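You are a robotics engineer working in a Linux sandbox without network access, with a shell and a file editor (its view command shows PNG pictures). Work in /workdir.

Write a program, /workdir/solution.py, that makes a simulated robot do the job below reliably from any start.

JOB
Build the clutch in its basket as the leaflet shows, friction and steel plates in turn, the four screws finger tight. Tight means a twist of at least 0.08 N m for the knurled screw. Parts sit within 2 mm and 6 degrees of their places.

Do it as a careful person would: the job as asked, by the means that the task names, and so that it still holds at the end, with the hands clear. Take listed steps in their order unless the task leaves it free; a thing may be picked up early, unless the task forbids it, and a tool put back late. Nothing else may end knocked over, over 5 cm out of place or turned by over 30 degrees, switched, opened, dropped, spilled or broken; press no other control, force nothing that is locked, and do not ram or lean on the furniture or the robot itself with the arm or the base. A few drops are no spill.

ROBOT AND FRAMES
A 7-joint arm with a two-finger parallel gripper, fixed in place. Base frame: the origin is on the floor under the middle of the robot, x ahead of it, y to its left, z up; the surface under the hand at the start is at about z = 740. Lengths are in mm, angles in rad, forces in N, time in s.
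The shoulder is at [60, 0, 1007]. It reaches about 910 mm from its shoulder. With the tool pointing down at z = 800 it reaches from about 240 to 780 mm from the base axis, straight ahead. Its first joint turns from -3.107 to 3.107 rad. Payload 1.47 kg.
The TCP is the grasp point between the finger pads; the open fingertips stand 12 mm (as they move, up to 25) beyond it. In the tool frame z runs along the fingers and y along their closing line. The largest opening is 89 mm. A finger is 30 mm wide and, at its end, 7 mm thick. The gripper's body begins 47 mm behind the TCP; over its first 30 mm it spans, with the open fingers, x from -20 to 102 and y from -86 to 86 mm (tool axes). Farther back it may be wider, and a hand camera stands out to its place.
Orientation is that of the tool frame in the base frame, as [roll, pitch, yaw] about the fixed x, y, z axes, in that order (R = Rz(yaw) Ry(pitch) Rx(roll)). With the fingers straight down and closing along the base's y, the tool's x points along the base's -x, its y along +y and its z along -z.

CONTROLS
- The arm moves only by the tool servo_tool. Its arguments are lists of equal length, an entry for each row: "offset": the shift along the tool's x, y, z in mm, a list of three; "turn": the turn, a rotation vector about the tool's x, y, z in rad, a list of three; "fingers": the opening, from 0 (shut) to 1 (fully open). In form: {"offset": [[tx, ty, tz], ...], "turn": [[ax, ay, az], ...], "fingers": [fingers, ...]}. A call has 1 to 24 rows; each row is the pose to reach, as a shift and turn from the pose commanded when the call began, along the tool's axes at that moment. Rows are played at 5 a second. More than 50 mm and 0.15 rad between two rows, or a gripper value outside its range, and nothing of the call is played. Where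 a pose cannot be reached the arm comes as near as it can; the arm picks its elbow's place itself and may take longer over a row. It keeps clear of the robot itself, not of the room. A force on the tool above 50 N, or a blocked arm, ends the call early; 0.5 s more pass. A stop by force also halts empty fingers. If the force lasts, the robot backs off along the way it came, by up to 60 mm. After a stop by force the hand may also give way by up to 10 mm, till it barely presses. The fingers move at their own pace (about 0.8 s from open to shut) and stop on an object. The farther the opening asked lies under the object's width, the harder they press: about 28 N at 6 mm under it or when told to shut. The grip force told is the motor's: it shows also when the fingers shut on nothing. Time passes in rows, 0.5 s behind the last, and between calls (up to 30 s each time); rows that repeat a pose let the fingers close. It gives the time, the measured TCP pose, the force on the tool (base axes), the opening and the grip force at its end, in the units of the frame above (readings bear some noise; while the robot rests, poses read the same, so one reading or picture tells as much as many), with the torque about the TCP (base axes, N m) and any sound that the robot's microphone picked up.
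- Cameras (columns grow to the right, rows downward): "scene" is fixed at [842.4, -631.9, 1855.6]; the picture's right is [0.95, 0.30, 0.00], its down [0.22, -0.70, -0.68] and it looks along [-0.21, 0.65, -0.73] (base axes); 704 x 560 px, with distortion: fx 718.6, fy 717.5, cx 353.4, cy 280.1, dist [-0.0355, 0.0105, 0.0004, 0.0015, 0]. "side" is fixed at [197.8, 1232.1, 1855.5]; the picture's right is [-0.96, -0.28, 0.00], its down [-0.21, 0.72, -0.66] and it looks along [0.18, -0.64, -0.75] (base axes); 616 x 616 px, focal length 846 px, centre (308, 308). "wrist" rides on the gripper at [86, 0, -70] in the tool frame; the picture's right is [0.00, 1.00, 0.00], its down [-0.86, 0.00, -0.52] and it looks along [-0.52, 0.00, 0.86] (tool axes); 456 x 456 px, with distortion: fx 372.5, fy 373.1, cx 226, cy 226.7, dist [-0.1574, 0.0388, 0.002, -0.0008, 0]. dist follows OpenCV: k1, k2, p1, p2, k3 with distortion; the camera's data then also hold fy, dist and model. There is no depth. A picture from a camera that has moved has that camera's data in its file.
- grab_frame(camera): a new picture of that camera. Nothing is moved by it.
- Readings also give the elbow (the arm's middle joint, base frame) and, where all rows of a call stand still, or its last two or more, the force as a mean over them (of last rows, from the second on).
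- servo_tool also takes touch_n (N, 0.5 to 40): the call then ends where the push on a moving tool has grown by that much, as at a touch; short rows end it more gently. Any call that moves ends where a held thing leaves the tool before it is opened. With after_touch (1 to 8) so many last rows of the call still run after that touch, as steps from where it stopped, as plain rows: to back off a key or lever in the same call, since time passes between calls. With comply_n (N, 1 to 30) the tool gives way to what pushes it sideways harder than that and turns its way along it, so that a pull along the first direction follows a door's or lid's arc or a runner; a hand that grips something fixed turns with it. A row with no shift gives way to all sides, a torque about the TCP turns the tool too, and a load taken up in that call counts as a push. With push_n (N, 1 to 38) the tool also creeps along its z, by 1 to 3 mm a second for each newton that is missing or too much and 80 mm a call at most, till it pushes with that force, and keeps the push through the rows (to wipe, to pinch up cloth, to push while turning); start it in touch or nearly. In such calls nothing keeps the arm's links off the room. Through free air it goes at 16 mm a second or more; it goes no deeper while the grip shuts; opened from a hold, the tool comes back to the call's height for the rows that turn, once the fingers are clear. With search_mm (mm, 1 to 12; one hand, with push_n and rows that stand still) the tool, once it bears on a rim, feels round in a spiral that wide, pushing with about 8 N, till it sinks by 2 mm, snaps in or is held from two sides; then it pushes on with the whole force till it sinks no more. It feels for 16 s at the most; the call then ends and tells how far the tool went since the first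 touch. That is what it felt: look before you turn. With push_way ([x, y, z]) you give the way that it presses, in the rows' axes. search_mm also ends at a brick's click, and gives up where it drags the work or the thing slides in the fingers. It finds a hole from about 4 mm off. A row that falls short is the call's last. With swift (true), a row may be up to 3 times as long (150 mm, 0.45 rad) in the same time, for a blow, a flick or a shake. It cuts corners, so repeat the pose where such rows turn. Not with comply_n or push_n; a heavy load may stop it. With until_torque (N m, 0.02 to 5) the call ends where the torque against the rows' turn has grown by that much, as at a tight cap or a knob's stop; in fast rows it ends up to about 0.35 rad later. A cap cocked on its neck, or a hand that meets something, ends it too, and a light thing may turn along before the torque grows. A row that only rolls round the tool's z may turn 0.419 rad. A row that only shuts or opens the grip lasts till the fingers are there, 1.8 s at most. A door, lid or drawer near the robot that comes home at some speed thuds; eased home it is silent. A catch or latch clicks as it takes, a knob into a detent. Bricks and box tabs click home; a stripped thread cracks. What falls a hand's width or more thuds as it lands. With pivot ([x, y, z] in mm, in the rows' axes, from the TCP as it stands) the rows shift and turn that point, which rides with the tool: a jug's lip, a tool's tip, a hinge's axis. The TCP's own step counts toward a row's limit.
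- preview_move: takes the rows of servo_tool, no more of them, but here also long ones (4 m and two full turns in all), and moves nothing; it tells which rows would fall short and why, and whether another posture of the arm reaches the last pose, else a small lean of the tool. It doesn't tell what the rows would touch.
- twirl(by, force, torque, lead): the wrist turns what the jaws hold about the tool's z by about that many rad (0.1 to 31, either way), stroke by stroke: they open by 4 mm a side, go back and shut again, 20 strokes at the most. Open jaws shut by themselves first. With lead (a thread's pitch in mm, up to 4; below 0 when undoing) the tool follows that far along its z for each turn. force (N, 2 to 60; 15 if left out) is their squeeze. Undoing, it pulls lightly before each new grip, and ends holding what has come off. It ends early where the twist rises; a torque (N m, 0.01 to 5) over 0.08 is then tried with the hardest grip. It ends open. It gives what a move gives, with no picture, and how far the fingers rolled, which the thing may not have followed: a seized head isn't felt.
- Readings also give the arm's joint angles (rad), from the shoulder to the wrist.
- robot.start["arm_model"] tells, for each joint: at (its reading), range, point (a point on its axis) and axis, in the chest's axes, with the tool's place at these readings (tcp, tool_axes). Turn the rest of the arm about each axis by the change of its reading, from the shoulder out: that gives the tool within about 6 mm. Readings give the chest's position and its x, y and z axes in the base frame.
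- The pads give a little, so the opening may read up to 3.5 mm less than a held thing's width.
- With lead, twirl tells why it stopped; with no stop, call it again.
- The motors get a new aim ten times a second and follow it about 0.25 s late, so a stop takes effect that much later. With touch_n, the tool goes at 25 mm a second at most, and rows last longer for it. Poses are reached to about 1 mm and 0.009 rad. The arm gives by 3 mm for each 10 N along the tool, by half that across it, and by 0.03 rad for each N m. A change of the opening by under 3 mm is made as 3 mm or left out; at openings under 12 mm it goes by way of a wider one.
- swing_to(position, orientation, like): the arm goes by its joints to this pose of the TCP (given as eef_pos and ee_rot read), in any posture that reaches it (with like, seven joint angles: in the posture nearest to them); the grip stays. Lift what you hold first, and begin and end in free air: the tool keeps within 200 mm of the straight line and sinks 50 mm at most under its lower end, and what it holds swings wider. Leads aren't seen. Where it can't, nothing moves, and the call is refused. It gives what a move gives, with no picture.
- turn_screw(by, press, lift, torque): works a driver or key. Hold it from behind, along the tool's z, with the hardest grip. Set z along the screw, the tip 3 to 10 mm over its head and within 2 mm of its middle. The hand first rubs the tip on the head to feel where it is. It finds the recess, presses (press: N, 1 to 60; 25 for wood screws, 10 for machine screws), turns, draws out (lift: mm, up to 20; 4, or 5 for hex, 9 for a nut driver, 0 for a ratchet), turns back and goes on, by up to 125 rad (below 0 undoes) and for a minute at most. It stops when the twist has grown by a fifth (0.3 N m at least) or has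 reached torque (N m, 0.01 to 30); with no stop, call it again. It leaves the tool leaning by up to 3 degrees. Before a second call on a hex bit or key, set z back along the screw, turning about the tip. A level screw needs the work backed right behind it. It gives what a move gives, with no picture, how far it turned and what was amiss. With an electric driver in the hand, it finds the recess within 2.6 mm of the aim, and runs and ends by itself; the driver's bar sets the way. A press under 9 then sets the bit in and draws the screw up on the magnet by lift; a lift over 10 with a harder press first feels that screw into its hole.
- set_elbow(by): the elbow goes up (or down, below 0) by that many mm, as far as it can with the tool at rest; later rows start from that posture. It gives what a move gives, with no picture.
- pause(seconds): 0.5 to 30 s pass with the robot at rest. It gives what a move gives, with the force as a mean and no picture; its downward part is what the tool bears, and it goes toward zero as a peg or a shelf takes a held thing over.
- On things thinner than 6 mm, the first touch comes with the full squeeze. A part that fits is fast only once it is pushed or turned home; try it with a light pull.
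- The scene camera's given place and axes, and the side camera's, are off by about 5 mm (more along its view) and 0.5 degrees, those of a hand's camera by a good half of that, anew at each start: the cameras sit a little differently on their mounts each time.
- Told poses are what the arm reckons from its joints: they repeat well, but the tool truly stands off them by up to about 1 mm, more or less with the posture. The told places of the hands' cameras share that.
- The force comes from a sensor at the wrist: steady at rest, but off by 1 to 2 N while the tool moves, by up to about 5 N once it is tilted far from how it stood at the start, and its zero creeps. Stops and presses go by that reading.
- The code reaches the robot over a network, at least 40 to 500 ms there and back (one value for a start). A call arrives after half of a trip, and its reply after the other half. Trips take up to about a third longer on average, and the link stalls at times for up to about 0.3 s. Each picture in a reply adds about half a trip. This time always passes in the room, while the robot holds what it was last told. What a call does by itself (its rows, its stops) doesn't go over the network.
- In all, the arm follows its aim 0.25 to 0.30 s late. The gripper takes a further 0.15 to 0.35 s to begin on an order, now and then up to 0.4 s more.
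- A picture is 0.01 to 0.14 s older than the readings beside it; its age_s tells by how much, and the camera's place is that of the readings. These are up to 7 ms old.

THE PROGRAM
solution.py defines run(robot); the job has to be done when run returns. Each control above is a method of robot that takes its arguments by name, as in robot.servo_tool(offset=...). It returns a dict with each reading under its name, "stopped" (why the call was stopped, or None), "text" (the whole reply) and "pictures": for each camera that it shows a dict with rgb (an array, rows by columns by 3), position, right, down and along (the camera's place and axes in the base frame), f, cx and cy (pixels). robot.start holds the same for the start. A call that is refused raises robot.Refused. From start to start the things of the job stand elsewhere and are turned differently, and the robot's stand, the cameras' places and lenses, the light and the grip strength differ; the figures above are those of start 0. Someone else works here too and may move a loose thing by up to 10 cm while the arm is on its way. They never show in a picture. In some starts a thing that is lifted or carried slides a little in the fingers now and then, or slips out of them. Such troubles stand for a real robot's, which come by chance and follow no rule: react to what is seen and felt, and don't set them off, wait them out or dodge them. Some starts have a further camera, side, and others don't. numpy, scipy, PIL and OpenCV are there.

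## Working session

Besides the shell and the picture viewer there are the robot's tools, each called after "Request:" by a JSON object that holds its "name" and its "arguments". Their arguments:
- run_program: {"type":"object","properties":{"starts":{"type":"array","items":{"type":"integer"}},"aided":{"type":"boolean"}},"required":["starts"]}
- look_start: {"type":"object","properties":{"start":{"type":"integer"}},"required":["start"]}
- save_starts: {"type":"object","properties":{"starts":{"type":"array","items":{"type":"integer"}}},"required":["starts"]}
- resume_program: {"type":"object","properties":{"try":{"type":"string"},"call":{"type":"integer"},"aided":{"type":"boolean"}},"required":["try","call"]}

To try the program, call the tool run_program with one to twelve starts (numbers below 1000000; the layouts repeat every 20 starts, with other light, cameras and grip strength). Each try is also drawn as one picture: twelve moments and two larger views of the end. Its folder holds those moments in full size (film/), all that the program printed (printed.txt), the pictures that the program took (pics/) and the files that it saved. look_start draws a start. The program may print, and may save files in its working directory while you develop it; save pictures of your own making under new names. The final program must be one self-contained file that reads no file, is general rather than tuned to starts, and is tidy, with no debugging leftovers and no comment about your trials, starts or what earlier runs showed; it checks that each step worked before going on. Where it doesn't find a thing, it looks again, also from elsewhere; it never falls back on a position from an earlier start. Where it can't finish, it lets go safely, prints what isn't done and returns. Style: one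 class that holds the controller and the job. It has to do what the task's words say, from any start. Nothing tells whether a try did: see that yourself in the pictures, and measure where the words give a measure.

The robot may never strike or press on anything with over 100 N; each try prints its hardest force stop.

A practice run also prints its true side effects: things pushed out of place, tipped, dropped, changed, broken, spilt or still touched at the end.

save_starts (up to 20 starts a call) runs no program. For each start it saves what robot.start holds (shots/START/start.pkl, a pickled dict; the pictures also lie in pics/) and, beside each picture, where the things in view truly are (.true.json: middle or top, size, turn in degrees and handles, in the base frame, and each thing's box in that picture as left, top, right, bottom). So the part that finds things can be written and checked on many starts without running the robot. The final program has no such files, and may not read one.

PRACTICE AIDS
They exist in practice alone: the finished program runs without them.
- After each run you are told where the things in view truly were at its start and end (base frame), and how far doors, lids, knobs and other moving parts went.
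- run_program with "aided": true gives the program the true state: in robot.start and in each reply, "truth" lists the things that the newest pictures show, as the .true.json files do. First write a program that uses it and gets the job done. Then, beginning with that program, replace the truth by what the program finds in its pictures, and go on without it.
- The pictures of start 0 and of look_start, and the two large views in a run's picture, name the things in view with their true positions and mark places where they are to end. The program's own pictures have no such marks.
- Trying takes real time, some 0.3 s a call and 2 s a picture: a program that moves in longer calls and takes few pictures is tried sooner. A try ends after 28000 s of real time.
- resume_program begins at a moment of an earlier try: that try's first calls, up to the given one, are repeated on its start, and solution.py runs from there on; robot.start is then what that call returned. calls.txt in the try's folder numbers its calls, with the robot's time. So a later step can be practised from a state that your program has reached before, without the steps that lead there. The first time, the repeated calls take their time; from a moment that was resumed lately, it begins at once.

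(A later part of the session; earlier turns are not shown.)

```bash
cd /workdir && sed -n 1,420p src/i_job.py
```

```text
# ---------------------------------------------------------------- the job

TABLE = 740.0
ORDER = (["washer", "hub"] + ["friction plate", "steel plate"] * 3
         + ["friction plate", "pin", "bearing", "pressure plate"] + ["spring"] * 4 + ["screw"] * 4)
# The height of each part's seat above the table, how far above it the part may be let go,
# and how well its edges and its colour have to show there.
SEATS = {"washer": (45, 14, 0.55, 0.3), "hub": (48, 8, 0.5, 0.4), "friction plate": (52, 27, 0.36, 0.12),
         "steel plate": (52, 27, 0.33, 0.6), "pin": (72, 9, 0.45, 0), "bearing": (68, 22, 0.42, 0.5),
         "pressure plate": (57, 12, 0.55, 0.5), "spring": (74, 17, 0.57, 0), "screw": (95, 0.1, 0.6, 0)}
PLATES = ("friction plate", "steel plate")
SCREW_HOME = 89.5
TIGHT = 0.14
# The edges by which a rod is known once it is built in.
CROWNS = {"pin": np.vstack([arc(4.8, 23, 20), arc(11, -4, 28)]),
          "spring": np.vstack([arc(8.3, 14.5, 28), arc(6.2, 14.5, 20)]),
          "screw": np.vstack([arc(8.1, 10.5, 36), arc(2.3, 10.5, 10)])}


class ClutchBuilder:
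    """Finds the parts with the wrist camera and builds them in, one by one, checking each."""

    def __init__(self, robot):
        self.robot, self.arm, self.held = robot, arm_from(robot.start), None
        self.note(robot.start)
        self.opening = self.gap
        self.mount, self.grey, self.table = np.zeros(6), None, TABLE
        self.basket = self.facing = self.leaflet = self.overview = self.terrain = None
        self.blocks, self.loose, self.built, self.failed, self.surveys, self.tight = [], [], [], [], 0, 0
        self.grips = {name: flat_grips(name) if name in FLAT else rod_grips(name) for name in SEATS}

    # ------------------------------------------------------------ moving

    def note(self, reply):
        """Takes in a reply; tells whether the call ran to its end."""
        self.reply, self.gap = reply, reply["finger_gap"]
        self.place, self.joints = np.array(reply["eef_pos"], float), np.array(reply["joint angles"], float)
        self.axes = Rotation.from_euler("xyz", reply["ee_rot"]).as_matrix()
        if reply["stopped"] and self.held:
            self.held.stops.append(self.place + self.axes @ self.held.place)
        return not reply["stopped"]

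    def play(self, offsets, turns, **options):
        fingers = [float(np.clip(self.opening / FULL_GAP, 0, 1))] * len(offsets)
        return self.note(self.robot.servo_tool(offset=np.asarray(offsets, float).tolist(), fingers=fingers,
                                               turn=np.asarray(turns, float).tolist(), **options))

    def move(self, place, axes=None, step=40, **options):
        """Moves the tool in a straight line."""
        axes = self.axes if axes is None else axes
        offset, turn = self.axes.T @ (place - self.place), turn_between(self.axes, axes)
        count = min(int(max(np.linalg.norm(offset) / step, np.linalg.norm(turn) / 0.12)) + 1, 23)
        shares = np.minimum(np.arange(1, count + 2) / count, 1)[:, None]
        return self.play(shares * offset, shares * turn, **options)

    def align(self, place, axes):
        """Moves to a pose in free air and corrects what the arm missed."""
        for _ in range(3):
            self.move(place, axes)
            if np.linalg.norm((self.place - place) * [1, 1, 0.3]) < 0.35:
                break

    def grip(self, opening):
        self.opening = opening
        self.play(np.zeros((2, 3)), np.zeros((2, 3)))

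    def creep(self, place, axes, step):
        """Moves on until the tool is there or truly touches something."""
        free = self.reply["wrist_force"][2]
        for _ in range(3):
            if self.move(place, axes, step, touch_n=4):
                return True
            if self.place[2] - place[2] < 1 or self.reply["wrist_force"][2] - free > 1.5:
                break
        return False

    def lower(self, place, axes, first):
        """Goes straight down to a pose, with care from first mm above it; tells how far it fell short."""
        if self.place[2] > place[2] + first + 8:
            self.align(np.r_[place[:2], self.place[2]], axes)
            self.creep(place + first * UP, axes, 6)
        if not self.reply["stopped"]:
            self.align(np.r_[place[:2], self.place[2]], axes)
            self.creep(place, axes, 2)
        return self.place[2] - place[2]

    def clearance(self, places, axes):
        """For each pose, the room under the hand and what it holds."""
        hand = hand_points(self.gap)
        points = [hand.close[::9], hand.sparse[::2]] + (part_solids(self.held) if self.held else [])
        return -sinking(self.terrain.wide, self.terrain.chart, np.vstack(points), np.array(places), np.array(axes))

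    def above(self, place, axes, least=0):
        """A place straight above, clear of everything around as far as the arm reaches."""
        lift = max(least, 14 - self.clearance([place], [axes])[0])
        while lift > 25 and posture(self.arm, place + lift * UP, axes) is None:
            lift = max(lift - 8, 25)
        return place + lift * UP

    def rise(self, least=0):
        place = self.above(self.place, self.axes, least)
        if place[2] > self.place[2] + 3:
            self.move(place, step=25)

    def stop_at(self, place, axes):
        joints = posture(self.arm, place, axes)
        return None if joints is None else Thing(place=place, axes=axes, joints=joints)

    def stop_with(self, joints):
        place, axes = forward(self.arm, joints)[:2]
        return Thing(place=place, axes=axes, joints=joints)

    def is_clear(self, start, end):
        poses = [forward(self.arm, start.joints + share * (end.joints - start.joints))[:2]
                 for share in np.linspace(0, 1, 8 + int(14 * abs(end.joints - start.joints).max()))]
        room = self.clearance(*zip(*poses))
        return room.min() > min(8, room[0] - 1.5, room[-1] - 1.5)

    def stops_over(self, end):
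        """Stops above another one that have a clear way to it, the nearest first."""
        inward = heading(bearing(end.place))
        stops = [self.stop_at(end.place - min(back, max(reach(end.place) - 380, 0)) * inward + up * UP, end.axes)
                 for back, up in ((0, 50), (50, 50), (0, 110), (100, 100), (100, 180), (170, 180))]
        stops += [self.stop_with(end.joints - raised * np.eye(7)[1]) for raised in (0.15, 0.3, 0.45)]
        stops = [stop for stop in stops if stop and self.is_clear(end, stop)]
        return sorted(stops, key=lambda stop: np.linalg.norm(stop.place - end.place))

    def routes(self, goal):
        """Clear ways to a stop, the most direct first."""
        here = Thing(place=self.place, axes=self.axes, joints=self.joints)
        if self.is_clear(here, goal):
            yield [goal]
        starts, ends = [here] + self.stops_over(here), [goal] + self.stops_over(goal)
        for i, j in sorted(np.ndindex(len(starts), len(ends)), key=sum)[1:]:
            if self.is_clear(starts[i], ends[j]):
                yield [starts[i]] * (i > 0) + [ends[j]] * (j > 0) + [goal]

    def swing(self, stop):
        """Swings by the joints, in halves where the tool would stray far from the straight line."""
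        middle = self.stop_with((self.joints + stop.joints) / 2)
        if (np.linalg.norm(middle.place - (self.place + stop.place) / 2) > 110
                or middle.place[2] < min(self.place[2], stop.place[2]) - 25):
            return self.swing(middle) and self.swing(stop)
        return self.note(self.robot.swing_to(position=stop.place.tolist(), orientation=angles_of(stop.axes),
                                             like=stop.joints.tolist()))

    def travel(self, place, axes):
        """Swings to a pose in free air by a clear way; tells whether it got there."""
        goal = self.stop_at(place, axes)
        if goal is None:
            return False
        self.rise()
        for attempt in range(3):
            route = next(islice(self.routes(goal), 2 * attempt, None), None)
            if route is None:
                break
            try:
                return all(self.swing(stop) for stop in route)
            except self.robot.Refused as refusal:  #D
                log('REFUSED', refusal, self.place, self.joints, place, goal.joints, len(route))  #D
            except self.robot.Refused:
                continue
        log('NO ROUTE', self.place, place)  #D
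        return False

    # ------------------------------------------------------------ looking

    def look(self):
        self.note(self.robot.pause(seconds=0.5))
        view = make_view(self.robot.grab_frame(camera="wrist")["pictures"]["wrist"], self.gap, self.mount)
        if self.grey is None:
            self.grey = table_grey(view)
        paint(view, self.grey)
        keep_view(self, view)  #D
        return view

    def told(self, view, place, axes):
        """A tool pose, measured in the newest view, as the arm's own readings have it."""
        turn = self.axes @ view.tool.T
        return self.place + turn @ (place - view.place), turn @ axes

    def look_down(self, point, height, yaw):
        """A picture straight down from a height above the table, as near over a point as the arm gets."""
        axes = tool_axes(yaw, rad(31.2))
        for inward in range(0, 200, 30):
            place = np.r_[point[:2], self.table + height] - inward * heading(bearing(point)) - axes @ CAMERA_AT
            if posture(self.arm, place, axes) is not None:
                return self.look() if self.travel(place, axes) else None
        return None

    def study(self, point, count, distance=105):
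        """Close pictures of a point from several sides, as little hidden as can be."""
        options = []
        for yaw in bearing(point) + rad(np.arange(-150, 151, 30)):
            for tilt in (-0.25, 0, 0.3, 0.6, 0.9, 1.15):
                axes = tool_axes(yaw, tilt)
                places = point - np.array([[distance], [distance + 35], [distance + 80]]) * axes[:, 2]
                for place in places[self.clearance(places, [axes] * 3) > 14][:1]:
                    eye = place + axes @ CAMERA_AT
                    slant = np.arccos(unit(eye - point)[2])
                    merit = (-2 * hidden_share(self.terrain, point, eye) - np.linalg.norm(eye - point) / 150
                             - 1.5 * max(0.42 - slant, slant - 0.7, 0) - 0.1 * abs(tilt)
                             - 0.08 * abs(wrap(yaw - yaw_and_tilt(self.axes)[0])))
                    options.append(Thing(place=place, axes=axes, sight=unit(eye - point), merit=merit,
                                         yaw=yaw - bearing(point)))
        chosen = []
        while options and len(chosen) < count:
            spread = lambda option: min([0.7] + [np.linalg.norm(option.sight - other.sight) for other in chosen])
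            options.sort(key=lambda option: option.merit + 2.5 * spread(option))
            best = options.pop()
            if posture(self.arm, best.place, best.axes) is not None:
                chosen.append(best)
        chosen.sort(key=lambda option: option.yaw, reverse=bool(self.joints[6] < 0))
        return [self.look() for option in chosen if self.travel(option.place, option.axes)]

    def study_basket(self, point, count, distance=105):
        views = [self.register(view) for view in self.study(np.r_[point[:2], self.table + 85], count, distance)]
        if not views:
            raise RuntimeError("the camera cannot be brought over the basket")
        return views

    def register(self, view):
        """Corrects a view's place by the basket and the large parts in it."""
        outlines = [carried(np.vstack([WALL, BASE]), self.basket.place, self.basket.axes)]
        for part in self.built:
            if part.name in ("hub", "pressure plate"):
                outlines.append(carried(POST_TOPS if part.name == "hub" else FLAT[part.name].outline,
                                        part.place, part.axes))
        centre = self.basket.place + 76 * UP
        hiding = [np.vstack(part_solids(self.in_hand(view)))] if self.held else []
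        fit = fit_outline([mask_out(view, hiding)], moved(np.vstack(outlines), -centre), centre, np.eye(3),
                          lean=1e4, height=0.5, spin=50, stages=(4, 2, 1.5))
        log('   reg', fit.place - centre, round(np.degrees(turn_between(np.eye(3), fit.axes)[2]), 2), round(fit.match, 2))  #D
        if fit.match > 0.2:
            view.place, view.tool = centre + fit.axes.T @ (view.place - fit.place), fit.axes.T @ view.tool
            set_mount(view, self.mount)
        return view

    # ------------------------------------------------------------ the bench

    def map_out(self, without=None):
        """Draws up what stands on the table."""
        wall = Thing(place=(self.basket.place + 170 * heading(self.facing))[:2], yaw=self.facing)
        solids = basket_solids(self.basket) + leaflet_solids(self.leaflet or wall, self.table)
        solids += sum(map(block_solids, self.blocks), [])
        solids += sum((part_solids(part) for part in self.loose + self.built if part is not without), [])
        self.terrain = make_terrain(self.basket.place, self.table, solids)

    def find_basket(self):
        """Finds the basket from high up, then measures it and the camera's mount from close by."""
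        scene = self.robot.start["pictures"]["scene"]
        eye, along = np.array(scene["position"]), np.array(scene["along"])
        middle = eye + along * (TABLE - eye[2]) / along[2]
        self.terrain = make_terrain(middle, TABLE + 85, [])
        for yaw in bearing(middle) + np.array([0, 0.45, -0.45]):
            self.overview = self.look_down(SHOULDER + (reach(middle) + 40) * heading(yaw), 550, yaw)
            for place in spot_basket(self.overview, TABLE) if self.overview else []:
                views = []
                for side, distance, tilt in ((0, 120, 0.6), (-1.75, 100, 0), (0, 130, 0), (1.75, 100, 0)):
                    for more in (0, 0.25, 0.5):
                        axes = tool_axes(bearing(place) + side * (1 - more), tilt + more)
                        if self.travel(place + 50 * UP - (distance + 40 * more) * axes[:, 2], axes):
                            views.append(self.look())
                            break
                if len(views) < 3:
                    continue
                pose, mount, quality = calibrate(views + [self.overview], place)
                log('basket', pose, mount, round(quality, 2))  #D
                if quality > 0.6:
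                    self.basket, self.mount, self.table = Thing(place=pose[:3], axes=about_z(pose[3])), mount, pose[2]
                    self.facing = bearing(pose) + wrap(pose[3] - bearing(pose), np.pi / 2)
                    return self.map_out()
        raise RuntimeError("the basket was not found")

    def feel_height(self):
        """Touches the top of the shaft, so that the heights in pictures agree with the fingertips."""
        axes = tool_axes(bearing(self.basket.place), 0)
        place = self.basket.place + (65 + tip_length(3)) * UP
        if self.travel(place + 50 * UP, axes):
            self.grip(3)
            place, axes = self.told(self.look(), place, axes)
            self.lower(place - 4 * UP, axes, 12)
            self.move(self.place - UP)
            error = self.place[2] - place[2]
            log('touch', round(error, 2), self.reply['wrist_force'])  #D
            if abs(error) < 3:
                self.mount[2] -= error
                self.table = self.basket.place[2] = self.table + error
            self.rise(45)
            self.grip(FULL_GAP)

    def on_bench(self, chart):
        """Where in a chart a loose thing may lie: not off the table's front edge, nor under the leaflet."""
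        points, ahead = chart_points(chart), heading(self.facing)[:2]
        corners = [posed([slab(*block.half, 0)], block)[0][:, :2] @ ahead for block in self.blocks]
        front = np.min(corners) if corners else self.basket.place[:2] @ ahead - 300
        allowed = (points @ ahead > front - 50) & (np.linalg.norm(points - SHOULDER[:2], axis=2) < 920)
        if self.leaflet:
            offsets = (points - self.leaflet.place) @ about_z(self.leaflet.yaw)[:2, :2]
            allowed &= (offsets[..., 0] < 0) | (abs(offsets[..., 1]) > 215)
        return allowed

    def missing(self, *names):
        return sum(ORDER.count(name) - sum(part.name == name for part in self.built + self.loose) for name in names)

    def survey(self):
        """Looks over the whole bench, each time from other places than before."""
        rows, turn = [((-150, 50), 0), ((-230, -60, 110), 0.4), ((-200, -20, 150), -0.4)][self.surveys % 3]
        across = np.arange(-360, 361, 180) if self.surveys % 3 == 0 else np.arange(-450, 451, 180)
        self.surveys += 1
        views = [self.look_down(self.basket.place + about_z(self.facing) @ [depth, side * (-1) ** (row + 1), 0],
                                360, self.facing + turn) for row, depth in enumerate(rows) for side in across]
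        views = [view for view in views if view]
        self.blocks = max(find_blocks(views, self.basket.place, self.facing), self.blocks, key=len)
        self.leaflet = self.leaflet or find_leaflet(views + [self.overview], self.basket.place, self.facing)
        log('survey', len(views), len(self.blocks), self.leaflet)  #D
        self.search(views, make_chart(self.basket.place, 600, 1.25))

    def look_about(self, place):
        """Looks for what is missing around a place."""
        log('look about', place)  #D
        views = [self.look_down(place + 70 * heading(self.facing + side), 330, self.facing + wrap(side, np.pi))
                 for side in (-1.2, 0, 1.2, np.pi)]
        self.search([view for view in views if view], make_chart(place, 230, 1.25))

    def search(self, views, chart):
        """Adds to the list of loose parts the missing ones that these pictures show."""
        if not views:
            return
        allowed = self.on_bench(chart) & (np.linalg.norm(chart_points(chart) - self.basket.place[:2], axis=2) > 64)
        for name, kind in FLAT.items():
            for feet in ([kind.foot], {0, 6, 12, 20} - {kind.foot}):
                if self.missing(name) > 0:
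                    found = find_flat(views, name, chart, [self.table + foot for foot in feet], kind.count, allowed)
                    self.loose += [part for part in found if not self.is_taken(part)][:self.missing(name)]
        washers = sum((part_solids(part) for part in self.loose if part.name == "washer"), [])
        views = [blank_out(view, washers) for view in views]
        lumps = [lump for colour in ("steel", "brass") for lump in spot_rods(views, chart, self.table, colour, allowed)
                 if not self.is_taken(lump)]
        log('  flat', [(p.name[:5], round(float(p.match), 2)) for p in self.loose if p.name in FLAT], '\n  lumps', [(p.name[0], *p.place.round().astype(int), round(p.match, 2)) for p in lumps])  #D
        self.loose += [lump for lump in lumps if lump.match > 0.8]
        for lump in lumps:
            self.strike(lump)
            if self.missing(*(name for name, kind in ROD.items() if kind.colour == lump.name)) > 0:
                self.measure(lump)
        self.map_out()

    def is_taken(self, find):
        """Whether a find is just a part that is already known."""
        for part in self.loose:
            distance = np.linalg.norm((part.place - find.place)[:2])
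            if distance < (45 if part.name in ("hub", "pressure plate") and find.name not in FLAT else 11):
                return True
        return False

    def strike(self, part):
        self.loose = [other for other in self.loose if other is not part]

    def measure(self, rough):
        """Replaces a loose part, or a lump that may be one, by what close pictures show there."""
        self.strike(rough)
        self.map_out()
        if rough.name in FLAT:
            views = self.study(rough.place + FLAT[rough.name].rim[0] * UP, 2, 120)
            found = views and find_flat(views, rough.name, make_chart(rough.place, 100, 1.0), [rough.place[2]], 1)
            part = found and found[0]
        else:
            names = [name for name, kind in ROD.items() if rough.name in (name, kind.colour)]
            views = self.study(rough.place, 3)
            part = views and fit_rod(views, names, rough.place, self.table)
        if part: log_part(self, 'fit', part)  #D
        if not part or part.match < 0.4:
            return None
        part.failures = getattr(rough, "failures", 0)
        self.loose = [other for other in self.loose if np.linalg.norm(other.place - part.place) > 8] + [part]
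        return part

    def look_inside(self, name):
        """Looks for a part that lies in or on the basket."""
        views = self.study_basket(self.basket.place, 3, 130)
        chart = make_chart(self.basket.place, 130, 1.0)
        if name in FLAT:
            self.loose += find_flat(views, name, chart, self.table + np.arange(45, 100, 5), 1)
            log('look inside', [(p.place, p.match) for p in self.loose if p.name == name])  #D
            return
        known = sum((part_solids(part) for part in self.built if part.name in ROD), [])
        inside = np.linalg.norm(chart_points(chart) - self.basket.place[:2], axis=2) < 66
        views = [blank_out(view, known) for view in views]
        for lump in spot_rods(views, chart, self.table + 62, ROD[name].colour, inside)[:3]:
            log('look inside', lump.place, lump.match)  #D
            if self.missing(name) > 0:
                self.measure(Thing(name=name, place=lump.place))

    def locate(self, name):
        """The next part of a kind, measured from close by."""
        for _ in range(7):
            rough = min((part for part in self.loose if part.name == name), default=None,
                        key=lambda part: (getattr(part, "failures", 0), -part.match))
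            if rough is None:
                self.survey()
            elif part := self.measure(rough):
                return part
            else:
                self.look_about(rough.place)
            if self.missing(name) > 0 and (rough is None or np.linalg.norm(rough.place - self.basket.place) < 170):
                self.look_inside(name)
        raise RuntimeError(f"no {name} was found")

    # ------------------------------------------------------------ handling

    def seat_for(self, name):
        """Where the next part of a kind belongs."""
        height, slack = SEATS[name][:2]
        hub = next((part for part in self.built if part.name == "hub"), self.basket)
        guide = self.basket if name == "friction plate" else hub
        axes, place = about_z(np.arctan2(guide.axes[1, 0], guide.axes[0, 0])), guide.place
        if name in PLATES:
            stack = sum(FLAT[part.name].height for part in self.built if part.name in PLATES)
```

```bash
cd /workdir && sed -n 420,730p src/i_job.py
```

```text
            stack = sum(FLAT[part.name].height for part in self.built if part.name in PLATES)
            height, slack = height + stack, slack - stack
        elif name in ("pin", "bearing"):
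            place = self.basket.place
        elif name in ("spring", "screw"):
            posts = [place + 27 * axes @ heading(rad(45 + 90 * k)) for k in range(4)]
            place = max((post for post in posts if not any(
                part.name == name and np.linalg.norm((part.place - post)[:2]) < 10 for part in self.built)), key=reach)
        seat = Thing(name=name, place=np.r_[place[:2], self.table + height], axes=axes, slack=slack, cost=0, final=True)
        seat.poses = like_poses(seat)
        return seat

    def rests_for(self, part):
        """Poses on a free patch of the table in which a rod can be laid down for a new grip."""
        if part.name not in ROD:
            return []
        chart = self.terrain.chart
        offsets = (chart_points(chart) - self.basket.place[:2]) @ about_z(self.facing)[:2, :2]
        free = (self.terrain.heights[0] < self.table + 1) & self.on_bench(chart) & (offsets[..., 0] < 0)
        room = np.minimum(cv2.distanceTransform(free.astype(np.uint8), cv2.DIST_L2, 5), 60)
        spot = peaks_of(room - 0.1 * np.linalg.norm(offsets - [-150, 0], axis=2), chart, -1e3, 50, 1)[0][0]
        rests = []
        for rise, cost in [(0, 1.5), (-10, 1.7), (-20, 2)] + [(90, 1.5)] * (part.name == "spring"):
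            axis = np.cos(rad(rise)) * heading(0) + np.sin(rad(rise)) * UP
            poses = like_poses(Thing(name=part.name, axes=rod_axes(axis)))
            if rise < 90:
                poses = np.vstack([about_z(bearing(spot) + rad(yaw)) @ poses for yaw in range(0, 360, 30)])
            rests.append(Thing(place=np.r_[spot, self.table + underside(ROD[part.name], axis)], poses=poses,
                               slack=1.0, cost=cost, final=False))
        return rests

    def in_hand(self, view):
        return Thing(name=self.held.name, place=view.place + view.tool @ self.held.place, axes=view.tool @ self.held.axes)

    def plan(self, part, goals):
        self.map_out(without=part)
        scene = Thing(arm=self.arm, terrain=self.terrain, failed=self.failed, unreached=set())
        return plan_move(scene, part, self.grips[part.name], goals)

    def pick(self, part, plan):
        """Takes a part, after a last look at it from above the grip."""
        grip, place, axes = plan.grip, plan.pick.place, plan.pick.axes
        others = self.terrain
        self.map_out()
        if not self.travel(self.above(place, axes, 50), axes):
            return False
        self.grip(grip.free)
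        view = self.look()
        if part.name in FLAT or hidden_share(others, part.place, view.eye) < 0.3:
            seen = refit_level(view, part)
            log('   last look', seen.place - part.place, round(float(seen.match), 2))  #D
            if seen.match < 0.3 or np.linalg.norm(seen.place - part.place) > 3:
                return False
            place = place + seen.place - part.place
        place, axes = self.told(view, place, axes)
        short = self.lower(place, axes, 12)
        there = short < (2.8 if grip.inside else 1.5)
        if there:
            self.grip(grip.hold)
        log('   picked', round(short, 1), self.gap, round(grip.width, 1), self.reply['wrist_force'], self.reply['grasp_force'], (self.reply['stopped'] or '')[:60])  #D
        if not there or not grip.inside and not -3.5 < self.gap - grip.width < 1.5:
            self.grip(grip.free)
            self.rise(30)
            return False
        self.held = Thing(name=part.name, place=-grip.axes.T @ grip.place, axes=grip.axes.T, grip=grip, stops=[],
                          source=Thing(place=self.place, axes=self.axes))
        self.strike(part)
        self.map_out()
        points = np.vstack(part_solids(part)) - self.basket.place
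        under_gear = 70.5 - np.hypot(*points[points[:, 2] < 32, :2].T).min(initial=99)
        if under_gear > 0:
            self.move(self.place + 2 * UP + under_gear * unit((part.place - self.basket.place) * [1, 1, 0]), step=3)
        self.move(self.place + 8 * UP, step=4)
        self.rise(17)
        return True

    def check_hold(self, view):
        """Measures how the part sits in the fingers; tells whether it is still there."""
        held = self.held
        found = refit_held(view, self.in_hand(view), [-UP, -view.tool @ held.source.axes[2]])
        log('   hold', view.tool.T @ (found.place - view.place) - held.place, np.degrees(turn_between(np.eye(3), view.tool.T @ found.axes @ held.axes.T)).round(1), round(float(found.match), 2), self.gap); log_part(self, '   held', found)  #D
        if found.match > 0.35:
            held.place, held.axes = view.tool.T @ (found.place - view.place), view.tool.T @ found.axes
        return found.match > 0.42 if held.grip.inside else self.gap > held.grip.width - 3.5

    def recover(self):
        """Looks for a part that has left the fingers, first where the arm noticed it."""
        held = self.held
        last = (held.stops or [held.source.place])[0]
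        log('   LOST at', last)  #D
        if held.grip.inside:
            self.put_back()
            self.loose.pop()
        self.held = None
        self.grip(held.grip.free)
        self.look_about(last)
        if self.missing(held.name) > 0:
            self.look_inside(held.name)

    def put(self, plan):
        """Carries the held part to its goal and lets it go there; tells whether it got that far."""
        goal, put = plan.goal, plan.put
        arrived = self.travel(self.above(put.place + put.lift * UP, put.axes, 12), put.axes)
        for attempt in range(3):
            view = self.look()
            if not self.check_hold(view):
                self.recover()
                return False
            if not arrived:
                self.put_back()
                return False
            if goal.final:
                self.register(view)
            axes = put.pose @ self.held.axes.T
            depth = put.lift + 0.3 if put.lift or not (self.held.name == "screw" or not goal.final) else -1.0
            place, axes = self.told(view, goal.place + depth * UP - axes @ self.held.place, axes)
            hover = self.place[2]
            short = self.lower(place, axes, 10)
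            log('   put', round(short, 1), self.place - place, self.reply['wrist_force'], (self.reply['stopped'] or '')[:60])  #D
            if short > 2.5 and goal.final and not plan.grip.inside:
                self.play(np.zeros((2, 3)), np.zeros((2, 3)), push_n=8, search_mm=3, push_way=(-self.axes[2]).tolist())
                short = self.place[2] - place[2]
                log('   searched', round(short, 1), self.place - place, self.reply['stopped'])  #D
            if short < 2.5 or attempt == 2:
                break
            self.move(np.r_[self.place[:2], hover], step=10)
        self.let_go()
        return True

    def put_back(self):
        """Sets the held part down where it was taken, or else on what lies under it."""
        source = self.held.source
        if self.travel(self.above(source.place, source.axes, 20), source.axes):
            self.lower(source.place, source.axes, 10)
        else:
            self.creep(np.r_[self.place[:2], self.table], self.axes, 6)
        self.let_go()

    def let_go(self):
        part, grip = self.in_hand(Thing(place=self.place, tool=self.axes)), self.held.grip
        self.held, part.match = None, 0.5
        self.grip(grip.release)
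        self.loose.append(part)
        self.map_out()
        self.move(self.place + 8 * UP, step=4)
        self.rise(10)

    def carry(self, part, plan):
        """Carries out a plan; a pose that fails is shunned from then on."""
        log_plan(plan)  #D
        if not self.pick(part, plan):
            self.failed.append(plan.pick)
        elif not self.put(plan):
            self.failed.append(plan.put)
        else:
            return True
        return False

    def make_room(self, part):
        """Moves away the nearest rod that keeps the fingers from a part."""
        distance = lambda other: np.linalg.norm((other.place - part.place)[:2])
        for rough in sorted((other for other in self.loose if other.name in ROD and other is not part), key=distance):
            if distance(rough) > 70:
                return
            other = self.measure(rough)
            plan = other and self.plan(other, self.rests_for(other))
            if plan and self.carry(other, plan):
                return

    def inspect(self, seat):
        """The part at a seat, if close pictures show it there."""
        name, (edges, colour) = seat.name, SEATS[seat.name][2:]
        views = self.study_basket(seat.place, 2)
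        fit = fit_outline(views, FLAT[name].outline if name in FLAT else CROWNS[name], seat.place, seat.axes, height=0.1)
        offset, shown = fit.place - seat.place, colour_share(views, FLAT[name], fit.place) if name in FLAT else 1
        good = fit.match > edges and shown > colour and np.linalg.norm(offset[:2]) < 1.8 and -2.5 < offset[2] < 1.4
        log('   inspect' if good else '   NOT SEATED', offset, round(float(fit.match), 2), round(float(shown), 2)); log_part(self, '   seat', Thing(name=name, **vars(fit)))  #D
        return Thing(name=name, place=np.r_[fit.place[:2], seat.place[2]], axes=fit.axes) if good else None

    def settle(self, seat):
        """Nudges a plate that hangs on the hub or the basket's wall, so that its teeth drop in."""
        for side in (0.8, -0.8):
            axes = tool_axes(bearing(seat.place) + side, 0)
            place = np.r_[seat.place[:2], self.table + 73.5 + tip_length(86)]
            if self.travel(place + 45 * UP, axes):
                self.grip(86)
                place, axes = self.told(self.register(self.look()), place, axes)
                if self.lower(place, axes, 12) > 0.5:
                    rolls = np.array([1, 2, 1, 0, -1, -2, -1, 0])[:, None] * [0, 0, 0.05]
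                    self.play(np.zeros((8, 3)) + [0, 0, 0.7], rolls, touch_n=10)
                self.rise(40)

    def install(self, name):
        """Builds in the next part of a kind, by way of the table where one grip cannot do it."""
        for _ in range(12):
            checkpoint(self, name)  #D
            part, seat = self.locate(name), self.seat_for(name)
            part.failures += 1
            if np.linalg.norm((part.place - seat.place) * ([0.3, 0.3, 0] if name in PLATES else 1)) > 3:
                plan = self.plan(part, [seat]) or self.plan(part, self.rests_for(part))
                if not plan:
                    log('   NO PLAN')  #D
                    if part.failures > 1:
                        self.make_room(part)
                    continue
                if not self.carry(part, plan):
                    continue
                part = self.loose[-1]
                part.failures = -1
                if not plan.goal.final:
                    continue
            built = self.inspect(seat)
            if not built and name in PLATES:
                self.settle(seat)
                built = self.inspect(seat)
            if built:
                self.strike(part)
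                self.built.append(built)
                self.map_out()
                return built
        raise RuntimeError(f"the {name} could not be built in")

    # ------------------------------------------------------------ the screws

    def reach_screw(self, screw, yaw, tips, opening):
        """Brings the open fingers, upright, down around a screw's head, their tips that high above the table."""
        axes = tool_axes(yaw, 0)
        place = np.r_[screw.place[:2], self.table + tips + tip_length(16)]
        if not self.travel(self.above(place, axes, 30), axes):
            return False
        self.grip(opening)
        view = self.register(self.look())
        short = self.lower(*self.told(view, place, axes), 10)
        log('   at screw', round(short, 1))  #D
        return short < 1.5

    def roll(self, angle, opening, advance=0.0, **options):
        """Sets the fingers, then rolls the hand about its axis."""
        count = int(abs(angle) / 0.41) + 1
        shares = np.r_[0, 0, np.arange(1, count + 1) / count][:, None]
        self.opening = opening
        return self.play(shares * [0, 0, advance], shares * [0, 0, angle], **options)

    def run_down(self, screw):
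        """Spins a screw in, stroke by stroke, until it resists."""
        if self.reach_screw(screw, bearing(screw.place) + 2.75, 96.8, 24):
            place, axes = self.place, self.axes
            for stroke in range(10):
                if not self.roll(5.5, 11, 0.87, until_torque=0.08):
                    break
                self.roll(-5.5, 22, -0.87)
                self.move(place, axes)
            log('   ran down', stroke, self.gap, self.reply['ft_torque'], self.reply['wrist_force'], (self.reply['stopped'] or '')[:100])  #D
            self.grip(24)
        self.rise(20)

    def tighten(self, screw):
        """Twists a screw that is run down; tells whether the twist was reached."""
        outward = screw.place - self.basket.place
        yaw = bearing(screw.place) + wrap(np.arctan2(outward[1], outward[0]) - bearing(screw.place), np.pi)
        reached = self.reach_screw(screw, yaw + rad(25), 92, 24)
        if reached:
            self.note(self.robot.twirl(by=0.8, force=30, torque=TIGHT, lead=1.0))
            reached = "rose to the torque" in (self.reply["stopped"] or "")
            log('   twirl', self.reply['stopped'], self.reply['text'][-150:].replace('\n', ' '))  #D
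            self.grip(24)
        self.rise(20)
        return reached

    def fasten(self, screw):
        """Turns a screw in until it is both home and tight."""
        home = Thing(name="screw", place=np.r_[screw.place[:2], self.table + SCREW_HOME], axes=screw.axes)
        for _ in range(3):
            checkpoint(self, 'fasten')  #D
            self.run_down(screw)
            if self.tighten(screw) and self.inspect(home):
                screw.place, self.tight = home.place, self.tight + 1
                return self.map_out()
        raise RuntimeError("a screw could not be made tight")

    # ------------------------------------------------------------ the whole

    def build(self):
        if not self.basket:  #D
         self.find_basket()  #D1
         self.feel_height()  #D1
         self.survey()  #D1
         if self.missing(*SEATS):  #D1
             self.survey()  #D1
        if self.built and self.built[-1].name == 'screw' and self.built[-1].place[2] > self.table + 92: self.fasten(self.built[-1])  #D
        for name in ORDER[len(self.built):]:
            part = self.install(name)
            if name == "screw":
                self.fasten(part)

    def run(self):
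        try:
            self.build()
            print("The clutch is built and its four screws are tight.")
        except (RuntimeError, self.robot.Refused) as trouble:
            print(f"Not finished: {trouble}. Not built in: {', '.join(ORDER[len(self.built):]) or 'nothing'}. "
                  f"Screws not tight: {4 - self.tight}.")
            if self.held:
                self.put_back()
        if self.terrain:
            self.rise(80)


def run(robot):
    ClutchBuilder(robot).run()
```

```bash
cd /workdir && cat src/a_head.py src/b_arm.py src/h_plan.py
```

```text
"""Builds a multi-plate clutch in its basket, guided by the wrist camera and the force sensor."""
from itertools import islice
from types import SimpleNamespace as Thing

import cv2
import numpy as np
from scipy.optimize import least_squares
from scipy.spatial.transform import Rotation

rad = np.radians
UP = np.array([0.0, 0.0, 1.0])
FULL_GAP = 88.8
SIDE = 500
SHOULDER = np.array([60.0, 0.0, 1007.0])
CAMERA_AT = np.array([86.0, 0.0, -70.0])
CAMERA_AXES = np.array([[0.0, -0.8554, -0.518], [1.0, 0.0, 0.0], [0.0, -0.518, 0.8554]])


# ---------------------------------------------------------------- geometry

def unit(v):
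    v = np.asarray(v, float)
    return v / np.maximum(np.linalg.norm(v, axis=-1, keepdims=True), 1e-12)


def wrap(angle, period=2 * np.pi):
    return (angle + period / 2) % period - period / 2


def heading(yaw):
    return np.array([np.cos(yaw), np.sin(yaw), 0.0])


def about_z(angle):
    c, s = np.cos(angle), np.sin(angle)
    return np.array([[c, -s, 0.0], [s, c, 0.0], [0.0, 0.0, 1.0]])


def turned(vector):
    return cv2.Rodrigues(np.asarray(vector, float))[0]


def turn_between(a, b):
    """Rotation vector, in the axes of a, that leads from orientation a to b."""
    return Rotation.from_matrix(a.T @ b).as_rotvec()


def angles_of(axes):
    """Roll, pitch and yaw of an orientation."""
    yaw = np.arctan2(axes[1, 0], axes[0, 0])
    rest = about_z(-yaw) @ axes
    return [float(np.arctan2(-rest[1, 2], rest[1, 1])), float(np.arctan2(-rest[2, 0], rest[0, 0])), float(yaw)]


def tool_axes(yaw, tilt):
    """Tool with a level closing line, its camera side towards yaw and raised by tilt."""
    c, s = np.cos(tilt), np.sin(tilt)
    return about_z(yaw) @ np.array([[c, 0.0, s], [0.0, -1.0, 0.0], [s, 0.0, -c]])


def yaw_and_tilt(axes):
    yaw = np.arctan2(axes[0, 1], -axes[1, 1])
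    return yaw, np.arctan2(axes[2, 0], -axes[2, 2])


def bearing(point):
    return np.arctan2(point[1] - SHOULDER[1], point[0] - SHOULDER[0])


def reach(point):
    return np.hypot(point[0] - SHOULDER[0], point[1] - SHOULDER[1])


def tip_length(gap):
    """How far the fingertips stand beyond the TCP at an opening."""
    return np.sqrt(55.0 ** 2 - (gap / 2 - 8.935) ** 2) - 30.04


# ---------------------------------------------------------------- the arm

def arm_from(start):
    model, chest = start["arm_model"], np.array(start["chest position"], float)
    return Thing(at=np.array(model["at"]), range=np.array(model["range"]),
                 point=np.array(model["point"]) + chest, axis=unit(model["axis"]),
                 tcp=np.array(model["tcp"]) + chest, axes=np.array(model["tool_axes"]).T)


def forward(arm, joints):
    """TCP, tool axes, and each joint's point and axis."""
    turn, shift = np.eye(3), np.zeros(3)
    points, axes = np.zeros((7, 3)), np.zeros((7, 3))
    for i in range(7):
        points[i], axes[i] = turn @ arm.point[i] + shift, turn @ arm.axis[i]
        turn = turn @ turned(arm.axis[i] * (joints[i] - arm.at[i]))
        shift = points[i] - turn @ arm.point[i]
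    return turn @ arm.tcp + shift, turn @ arm.axes, points, axes


def posture(arm, place, axes):
    """Joint angles with the elbow up that reach a pose with room to spare, or None."""
    if np.linalg.norm(place - 247 * axes[:, 2] - SHOULDER) > 730:
        return None
    facing = bearing(place - 200 * axes[:, 2])
    joints = np.array([facing, 0.3, 0, 1.7, 0, 1.4, -wrap(yaw_and_tilt(axes)[0] - facing)])
    free = [0, 1, 3, 4, 5, 6]
    for _ in range(40):
        tcp, now, points, hinges = forward(arm, joints)
        miss = np.r_[(place - tcp) / 300, cv2.Rodrigues(axes @ now.T)[0].ravel()]
        if np.abs(miss).max() < 1e-3:
            within = (joints > arm.range[:, 0] + 0.1) & (joints < arm.range[:, 1] - 0.1)
            stretch = np.linalg.norm(points[5] - SHOULDER)
            return joints if within.all() and stretch < 643 and points[5, 2] > 830 else None
        rates = np.c_[np.cross(hinges, tcp - points) / 300, hinges][free].T
        step = np.linalg.solve(rates.T @ rates + 1e-4 * np.eye(6), rates.T @ miss)
        joints[free] += step / max(1.0, np.abs(step).max() / 0.3)
    return None



# ---------------------------------------------------------------- obstacles
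# A solid is a set of points; it stands for the column under them, up to the highest.

MARGINS = (0, 1, 2, 4, 7)
HEADROOM = np.array([0.7, 1.1, 1.5, 2.0])
COMFORT = np.array([0.0, 0.6, 0.9, 1.0])


def drum(radius, z, x=0.0, y=0.0):
    return arc(radius, z, 12 + int(radius))[:, :3] + [x, y, 0]


def slab(half_x, half_y, z, x=0.0, y=0.0):
    return np.array([(x + i * half_x, y + j * half_y, z) for i in (-1, 1) for j in (-1, 1)], float)


def posed(solids, thing):
    return [points @ thing.axes.T + thing.place for points in solids]


def basket_solids(basket):
    wall = [arc(r, 76.5, 3, a, rad(7.5))[:, :3] for a in rad(np.arange(0, 360, 5)) for r in (58.4, 62.2)]
    return posed([slab(75, 75, 10), drum(68.5, 40), drum(59, 45), drum(10.1, 65)]
                 + [drum(6.5, 15, x, y) for x in (-63, 63) for y in (-63, 63)]
                 + [np.vstack(pair) for pair in zip(wall[::2], wall[1::2])], basket)


def block_solids(block):
    if block.height == 6:
        extras = [slab(60, 3.8, 16, x, y + side) for x in (-78, 78) for y in (-73, 73) for side in (-27.5, 27.5)]
    elif block.height == 8:
        extras = [drum(5.2, 20, x) for x in (-129, -79, -29, 21)] + [slab(3, 23, 17, x) for x in (83, 107)]
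    else:
        extras = [drum(8, 27, 126), drum(5, 33, 126)]
    return posed([slab(*block.half, block.height)] + extras, block)


def leaflet_solids(leaflet, table):
    steps = [slab(30, 225, 12 + 1.9 * back, back + 15) for back in range(0, 150, 10)]
    return posed(steps, Thing(place=np.r_[leaflet.place, table], axes=about_z(leaflet.yaw)))


def part_solids(part):
    if part.name in ROD:
        return posed([np.vstack([drum(radius, low), drum(radius, high)])
                      for low, high, radius in ROD[part.name].drums], part)
    if part.name not in FLAT:
        return [drum(16, 20) + part.place]
    posts = [(x, y) for x in (-19.1, 19.1) for y in (-19.1, 19.1)]
    shapes = {"hub": [drum(56.1, 4), drum(45.6, 24.5)] + [drum(4.8, 42, *post) for post in posts],
              "pressure plate": [np.vstack([drum(56.3, 20), drum(36, 0)]), drum(11.8, 30)]}
    kind = FLAT[part.name]
    return posed(shapes.get(part.name, [np.vstack([drum(kind.radius, z) for z in (0, kind.height)])]), part)


def make_terrain(centre, table, solids):
    """Heights of all that stands on the table, widened by each of the margins."""
    chart = make_chart(centre, 640, 1.0)
    heights = np.full(chart.size, table, np.float32)
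    for points in sorted(solids, key=lambda points: points[:, 2].max()):
        hull = cv2.convexHull(np.rint(8 * chart_cells(chart, points)).astype(np.int32))
        cv2.fillConvexPoly(heights, hull, float(points[:, 2].max()), shift=3)
    return Thing(chart=chart, heights=np.array([grow(heights, margin) for margin in MARGINS]),
                 wide=cv2.dilate(heights, np.ones((33, 33))))


def finger_profile(gap):
    """The rim of a finger's face, as x and z in the tool frame."""
    tip, a = tip_length(gap), rad(np.arange(0, 91, 22.5))
    half = np.vstack([np.c_[np.arange(1, 12, 2), np.full(6, tip)],
                      np.c_[11.5 + 3.5 * np.sin(a), tip - 3.5 + 3.5 * np.cos(a)],
                      np.c_[np.full(15, 15), tip - np.arange(5.5, 42, 2.5)]])
    return np.vstack([half[::-1] * [-1, 1], half])


def hand_points(*gaps):
    """Points on the hand for all openings between these: close ones on the fingers, sparse ones behind."""
    boxes = np.array([hand_boxes(gap) for gap in gaps])
    boxes = np.stack([boxes[..., ::2].min(0), boxes[..., 1::2].max(0)], -1)[::2]
    spaced = lambda low, high, step: np.linspace(low, high, int((high - low) / step) + 2)
    profile, groups = finger_profile(max(gaps, key=tip_length)), []
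    for i, (x, y, z) in enumerate(np.vstack([boxes, [[(-50, 50), (0, 50), (-300, -150)]]])):
        step = 3 if i < 2 else 9 if i < len(boxes) else 16
        if i:
            profile = np.array([(a, b) for a in spaced(*x, step) for b in spaced(*z, step) if a in x or b == z[1]])
        groups.append([(a, side * b, c) for a, c in profile for b in spaced(*y, step) for side in (1, -1)])
    return Thing(close=np.vstack(groups[:2]), sparse=np.vstack(groups[2:]))


def sinking(heights, chart, points, places, axes):
    """For each pose, how far the lowest of the points lies under the heights."""
    world = points @ np.swapaxes(axes, 1, 2) + places[:, None]
    rows, columns = cell_of(chart, world)
    return (heights[..., rows, columns] - world[..., 2]).max(-1)


def lift_needed(terrain, hand, places, axes):
    """For each margin and pose, how far the hand has to be raised to be clear."""
    close = sinking(terrain.heights[:-1], terrain.chart, hand.close, places, axes) + HEADROOM[:, None]
    return np.maximum(close, sinking(terrain.heights[-1], terrain.chart, hand.sparse, places, axes) + 5)


def hidden_share(terrain, point, eye):
    """How much of the sight of a small thing is blocked, from 0 to 1."""
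    starts = point + np.vstack([drum(7, 0)[::4], [0, 0, 7]])
    lines = starts[:, None] + np.arange(2, 160, 2)[:, None] * unit(eye - point)
    return ramp((terrain.heights[0][cell_of(terrain.chart, lines)] > lines[..., 2]).sum(1), 0, 8).mean()


# ---------------------------------------------------------------- grips
# A grip is the tool's pose in the part's axes, with the openings: width, before, to hold, to let go.

def flat_grips(name):
    width, free, hold, release, tips, level, offsets = {
        "washer": (37.8, 47, 30, 45, (-2.5, 0.8), 2, [0]),
        "hub": (63.6, 73, 50, 71, (28,), 36, [45]),
        "friction plate": (None, -7, 5, -3, (-2.8,), 1.5, range(0, 45, 9)),
        "steel plate": (73.2, -5, 5, -3, (-3.0,), 1, range(-10, 16, 5)),
        "bearing": (23.8, 33, 16, 29, (-1.5, 0.8), 3, [0]),
        "pressure plate": (23.6, 34, 12, 29, (21.5,), 26, range(0, 90, 15))}[name]
    inside, grips = free < 0, []
    for tilt in (0, 12, 24, 36, 42, 48, 54, 60):
        for rank, tip in enumerate(tips):
            for offset in offsets:
                off_tooth = abs(offset) / 30 if name == "steel plate" else 0
                if off_tooth and tilt < 24:
                    continue
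                axes, gap = tool_axes(0, rad(tilt)), width or 75
                rim = np.insert(finger_profile(gap), 1, 0, axis=1) @ axes.T
                chord = rim[rim[:, 2] < rim[:, 2].min() + level - tip + 0.5, 0]
                gap = width or 2 * np.sqrt(46.1 ** 2 - (np.ptp(chord) / 2) ** 2) - 14
                rim = np.insert(finger_profile(gap + 2 * inside), 1, 0, axis=1) @ axes.T
                place = np.array([-(chord.min() + chord.max()) / 2, 0, tip - rim[:, 2].min()])
                grips.append(Thing(place=about_z(rad(offset)) @ place, axes=about_z(rad(offset)) @ axes,
                                   width=gap, free=free + inside * gap, hold=hold + inside * gap + 7 * off_tooth,
                                   release=release + inside * gap, inside=inside,
                                   merit=-tilt / (30 if inside else 60) - rank - off_tooth))
    return grips


def pad_depth(points, gap):
    """How far points (x and z in the tool frame) lie within the face of a finger."""
    x, z = abs(points[..., 0]) - 11.5, points[..., 1] - tip_length(gap) + 3.5
    return 3.5 - np.hypot(np.maximum(x, 0), np.maximum(z, 0)) - np.minimum(np.maximum(x, z), 0)


def rod_grips(name):
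    drums, grips = ROD[name].drums, []
    x, z = (g.ravel() for g in np.meshgrid(np.arange(-12, 12.1, 3), np.arange(-12, 16, 1.5)))
    for low, high, radius in drums[{"spring": [0], "screw": [0, 1], "pin": [2]}[name]]:
        width = 2 * radius
        middles = np.c_[x, tip_length(width) + z]
        for tilt in rad(np.arange(-180, 180, 10)):
            along, across = np.array([np.sin(tilt), -np.cos(tilt)]), np.array([np.cos(tilt), np.sin(tilt)])
            span = np.arange(low + 0.25, high, 0.5) - (low + high) / 2
            depth = pad_depth(middles[:, None] + span[:, None] * along, width)
            contact = 0.5 * ramp(depth, 0, 3.5 if radius > 3 else 2).sum(1)
            room = np.full(len(middles), 3.0)
            for other in drums[drums[:, 2] > radius]:
                face = np.array([(s - (low + high) / 2) * along + r * across for s in np.linspace(*other[:2], 5)
                                 for r in np.linspace(-other[2], other[2], 9)])
                room = np.minimum(room, -pad_depth(middles[:, None] + face, width).max(1))
            enough = min(9, 0.75 * (high - low)) if radius > 3 else 5
            merits = 3 * np.minimum(contact / enough - 1, 0) + 0.4 * (room - 3) - 0.01 * abs(x)
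            for i in np.flatnonzero((contact > 0.5 * enough) & (room > 0.8) & (contact < 2.1 * enough)):
                axes = tool_axes(0, tilt)
                grips.append(Thing(place=(low + high) / 2 * UP - axes @ np.insert(middles[i], 1, 0), axes=axes,
                                   width=width, free=max(width + 7, 13), hold=max(width - 8, 0),
                                   release=max(width + 5, 13), inside=False, merit=merits[i]))
    return grips


def like_poses(part):
    """The axes in which a part would look the same."""
    fold = (FLAT[part.name].fold if part.name in FLAT else 0) or 24
    turns = np.array([about_z(2 * np.pi * k / fold) for k in range(fold)])
    if part.name == "spring":
        turns = np.vstack([turns, turns * [1, -1, -1]])
    return part.axes @ turns


def best_pose(scene, hand, grip, place, poses, slack, hint):
    """The best way to bring a grip to a part in one of these poses, at most slack above it; or None."""
    axes = poses @ grip.axes
    places = place + poses @ grip.place
    usable = (abs(axes[:, 2, 1]) < 0.2) & (axes[:, 2, 2] < 0.05) & (axes[:, 2, 0] > -0.65)
    if not usable.any():
        return None
    axes, places, poses = axes[usable], places[usable], poses[usable]
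    lifts = np.maximum(lift_needed(scene.terrain, hand, places, axes), 0)
    yaws = wrap(np.arctan2(axes[:, 0, 1], -axes[:, 1, 1]) - bearing(place))
    tilts = np.arctan2(axes[:, 2, 0], -axes[:, 2, 2])
    merits = COMFORT[:, None] - 0.03 * lifts - 0.04 * abs(yaws) - 0.15 * np.maximum(-tilts, tilts - 0.6).clip(0)
    for failed in scene.failed:
        alike = (axes * failed.axes).sum((1, 2)) > 2.85
        merits -= 0.7 * alike * (np.linalg.norm(places - failed.place, axis=1) < 20)
    merits[lifts > slack] = -np.inf
    for i in np.argsort(-merits.max(0)):
        if merits[:, i].max() <= hint:
            break
        key = (*np.round(np.r_[yaws[i], tilts[i]], 1), *np.round(place / 10))
        lift = lifts[merits[:, i].argmax(), i]
        if key not in scene.unreached and all(posture(scene.arm, places[i] + up * UP, axes[i]) is not None
                                              for up in (0, 25)):
            return Thing(place=places[i], axes=axes[i], pose=poses[i], lift=lift, merit=merits[:, i].max())
        scene.unreached.add(key)
    return None


def plan_move(scene, part, grips, goals):
    """The best grip that takes a part from where it is to one of the goals; or None."""
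    best, hands, poses = Thing(merit=-np.inf, grip=None), {}, like_poses(part)
    for grip in sorted(grips, key=lambda grip: -grip.merit) if goals else []:
        spare = best.merit - grip.merit
        if spare > 1.85:
            break
        if grip.width not in hands:
            hands[grip.width] = hand_points(grip.width, grip.free), hand_points(grip.width, grip.release)
        pick = best_pose(scene, hands[grip.width][0], grip, part.place, poses, 0, spare - 1)
        for goal in goals if pick else []:
            put = best_pose(scene, hands[grip.width][1], grip, goal.place, goal.poses, goal.slack,
                            best.merit - grip.merit - pick.merit + goal.cost)
            if put:
                best = Thing(merit=grip.merit + pick.merit + put.merit - goal.cost, grip=grip, pick=pick, put=put,
                             goal=goal)
    return best if best.grip else None
```

```bash
cd /workdir && ls runs | tail -12; grep -h REFUSED runs/028_*/log.txt | cut -c1-420 | awk '{k=$0; sub(/^ *[0-9]+ /,"",k); print substr(k,1,60)}' | sort | uniq -c | sort -rn | head; grep -h REFUSED runs/028_start43/log.txt | cut -c1-700 | head -5
```

```text
024_start25
025_start20
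026_start20
027_start20
028_start26
028_start27
028_start28
028_start40
028_start43
028_start44
029_start44
030_start44
      2 REFUSED it found no way there; nothing moved [852.5 157.6 85
      2 REFUSED it found no way there; nothing moved [557.7 133.7 85
      2 REFUSED it found no way there; nothing moved [542.3   2.7 84
      2 REFUSED it found no way there; nothing moved [541.5   2.3 84
      2 REFUSED it found no way there; nothing moved [533.5  83.8 80
      2 REFUSED it found no way there; nothing moved [533.3  84.3 80
      2 REFUSED it found no way there; nothing moved [529.6  68.  80
      2 REFUSED it found no way there; nothing moved [529.6  67.6 79
      2 REFUSED it found no way there; nothing moved [493.3 262.  79
      2 REFUSED it found no way there; nothing moved [470.2 272.4 79
1046 REFUSED it found no way there; nothing moved [557.5 134.  801.4] [ 0.49  0.39  0.04  2.44 -2.25  1.03  2.89] [479.59 277.1  782.99] [ 0.63  0.44  0.    2.   -0.2   0.8  -0.82] 2
1048 REFUSED it found no way there; nothing moved [557.7 133.7 851.4] [ 0.47  0.23  0.04  2.48 -2.2   0.94  2.77] [479.59 277.1  782.99] [ 0.63  0.44  0.    2.   -0.2   0.8  -0.82] 3
1049 REFUSED it found no way there; nothing moved [557.7 133.7 851.4] [ 0.47  0.23  0.04  2.48 -2.2   0.94  2.77] [479.59 277.1  782.99] [ 0.63  0.44  0.    2.   -0.2   0.8  -0.82] 2
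1128 REFUSED it found no way there; nothing moved [493.3 262.  798.4] [ 0.51  0.36  0.04  2.1  -0.02  0.67 -0.04] [564.93 394.15 863.77] [ 1.02  0.79  0.    1.79 -1.8   1.42  2.59] 2
1129 REFUSED it found no way there; nothing moved [493.3 262.  798.4] [ 0.51  0.36  0.04  2.1  -0.02  0.67 -0.04] [564.93 394.15 863.77] [ 1.02  0.79  0.    1.79 -1.8   1.42  2.59] 2
```

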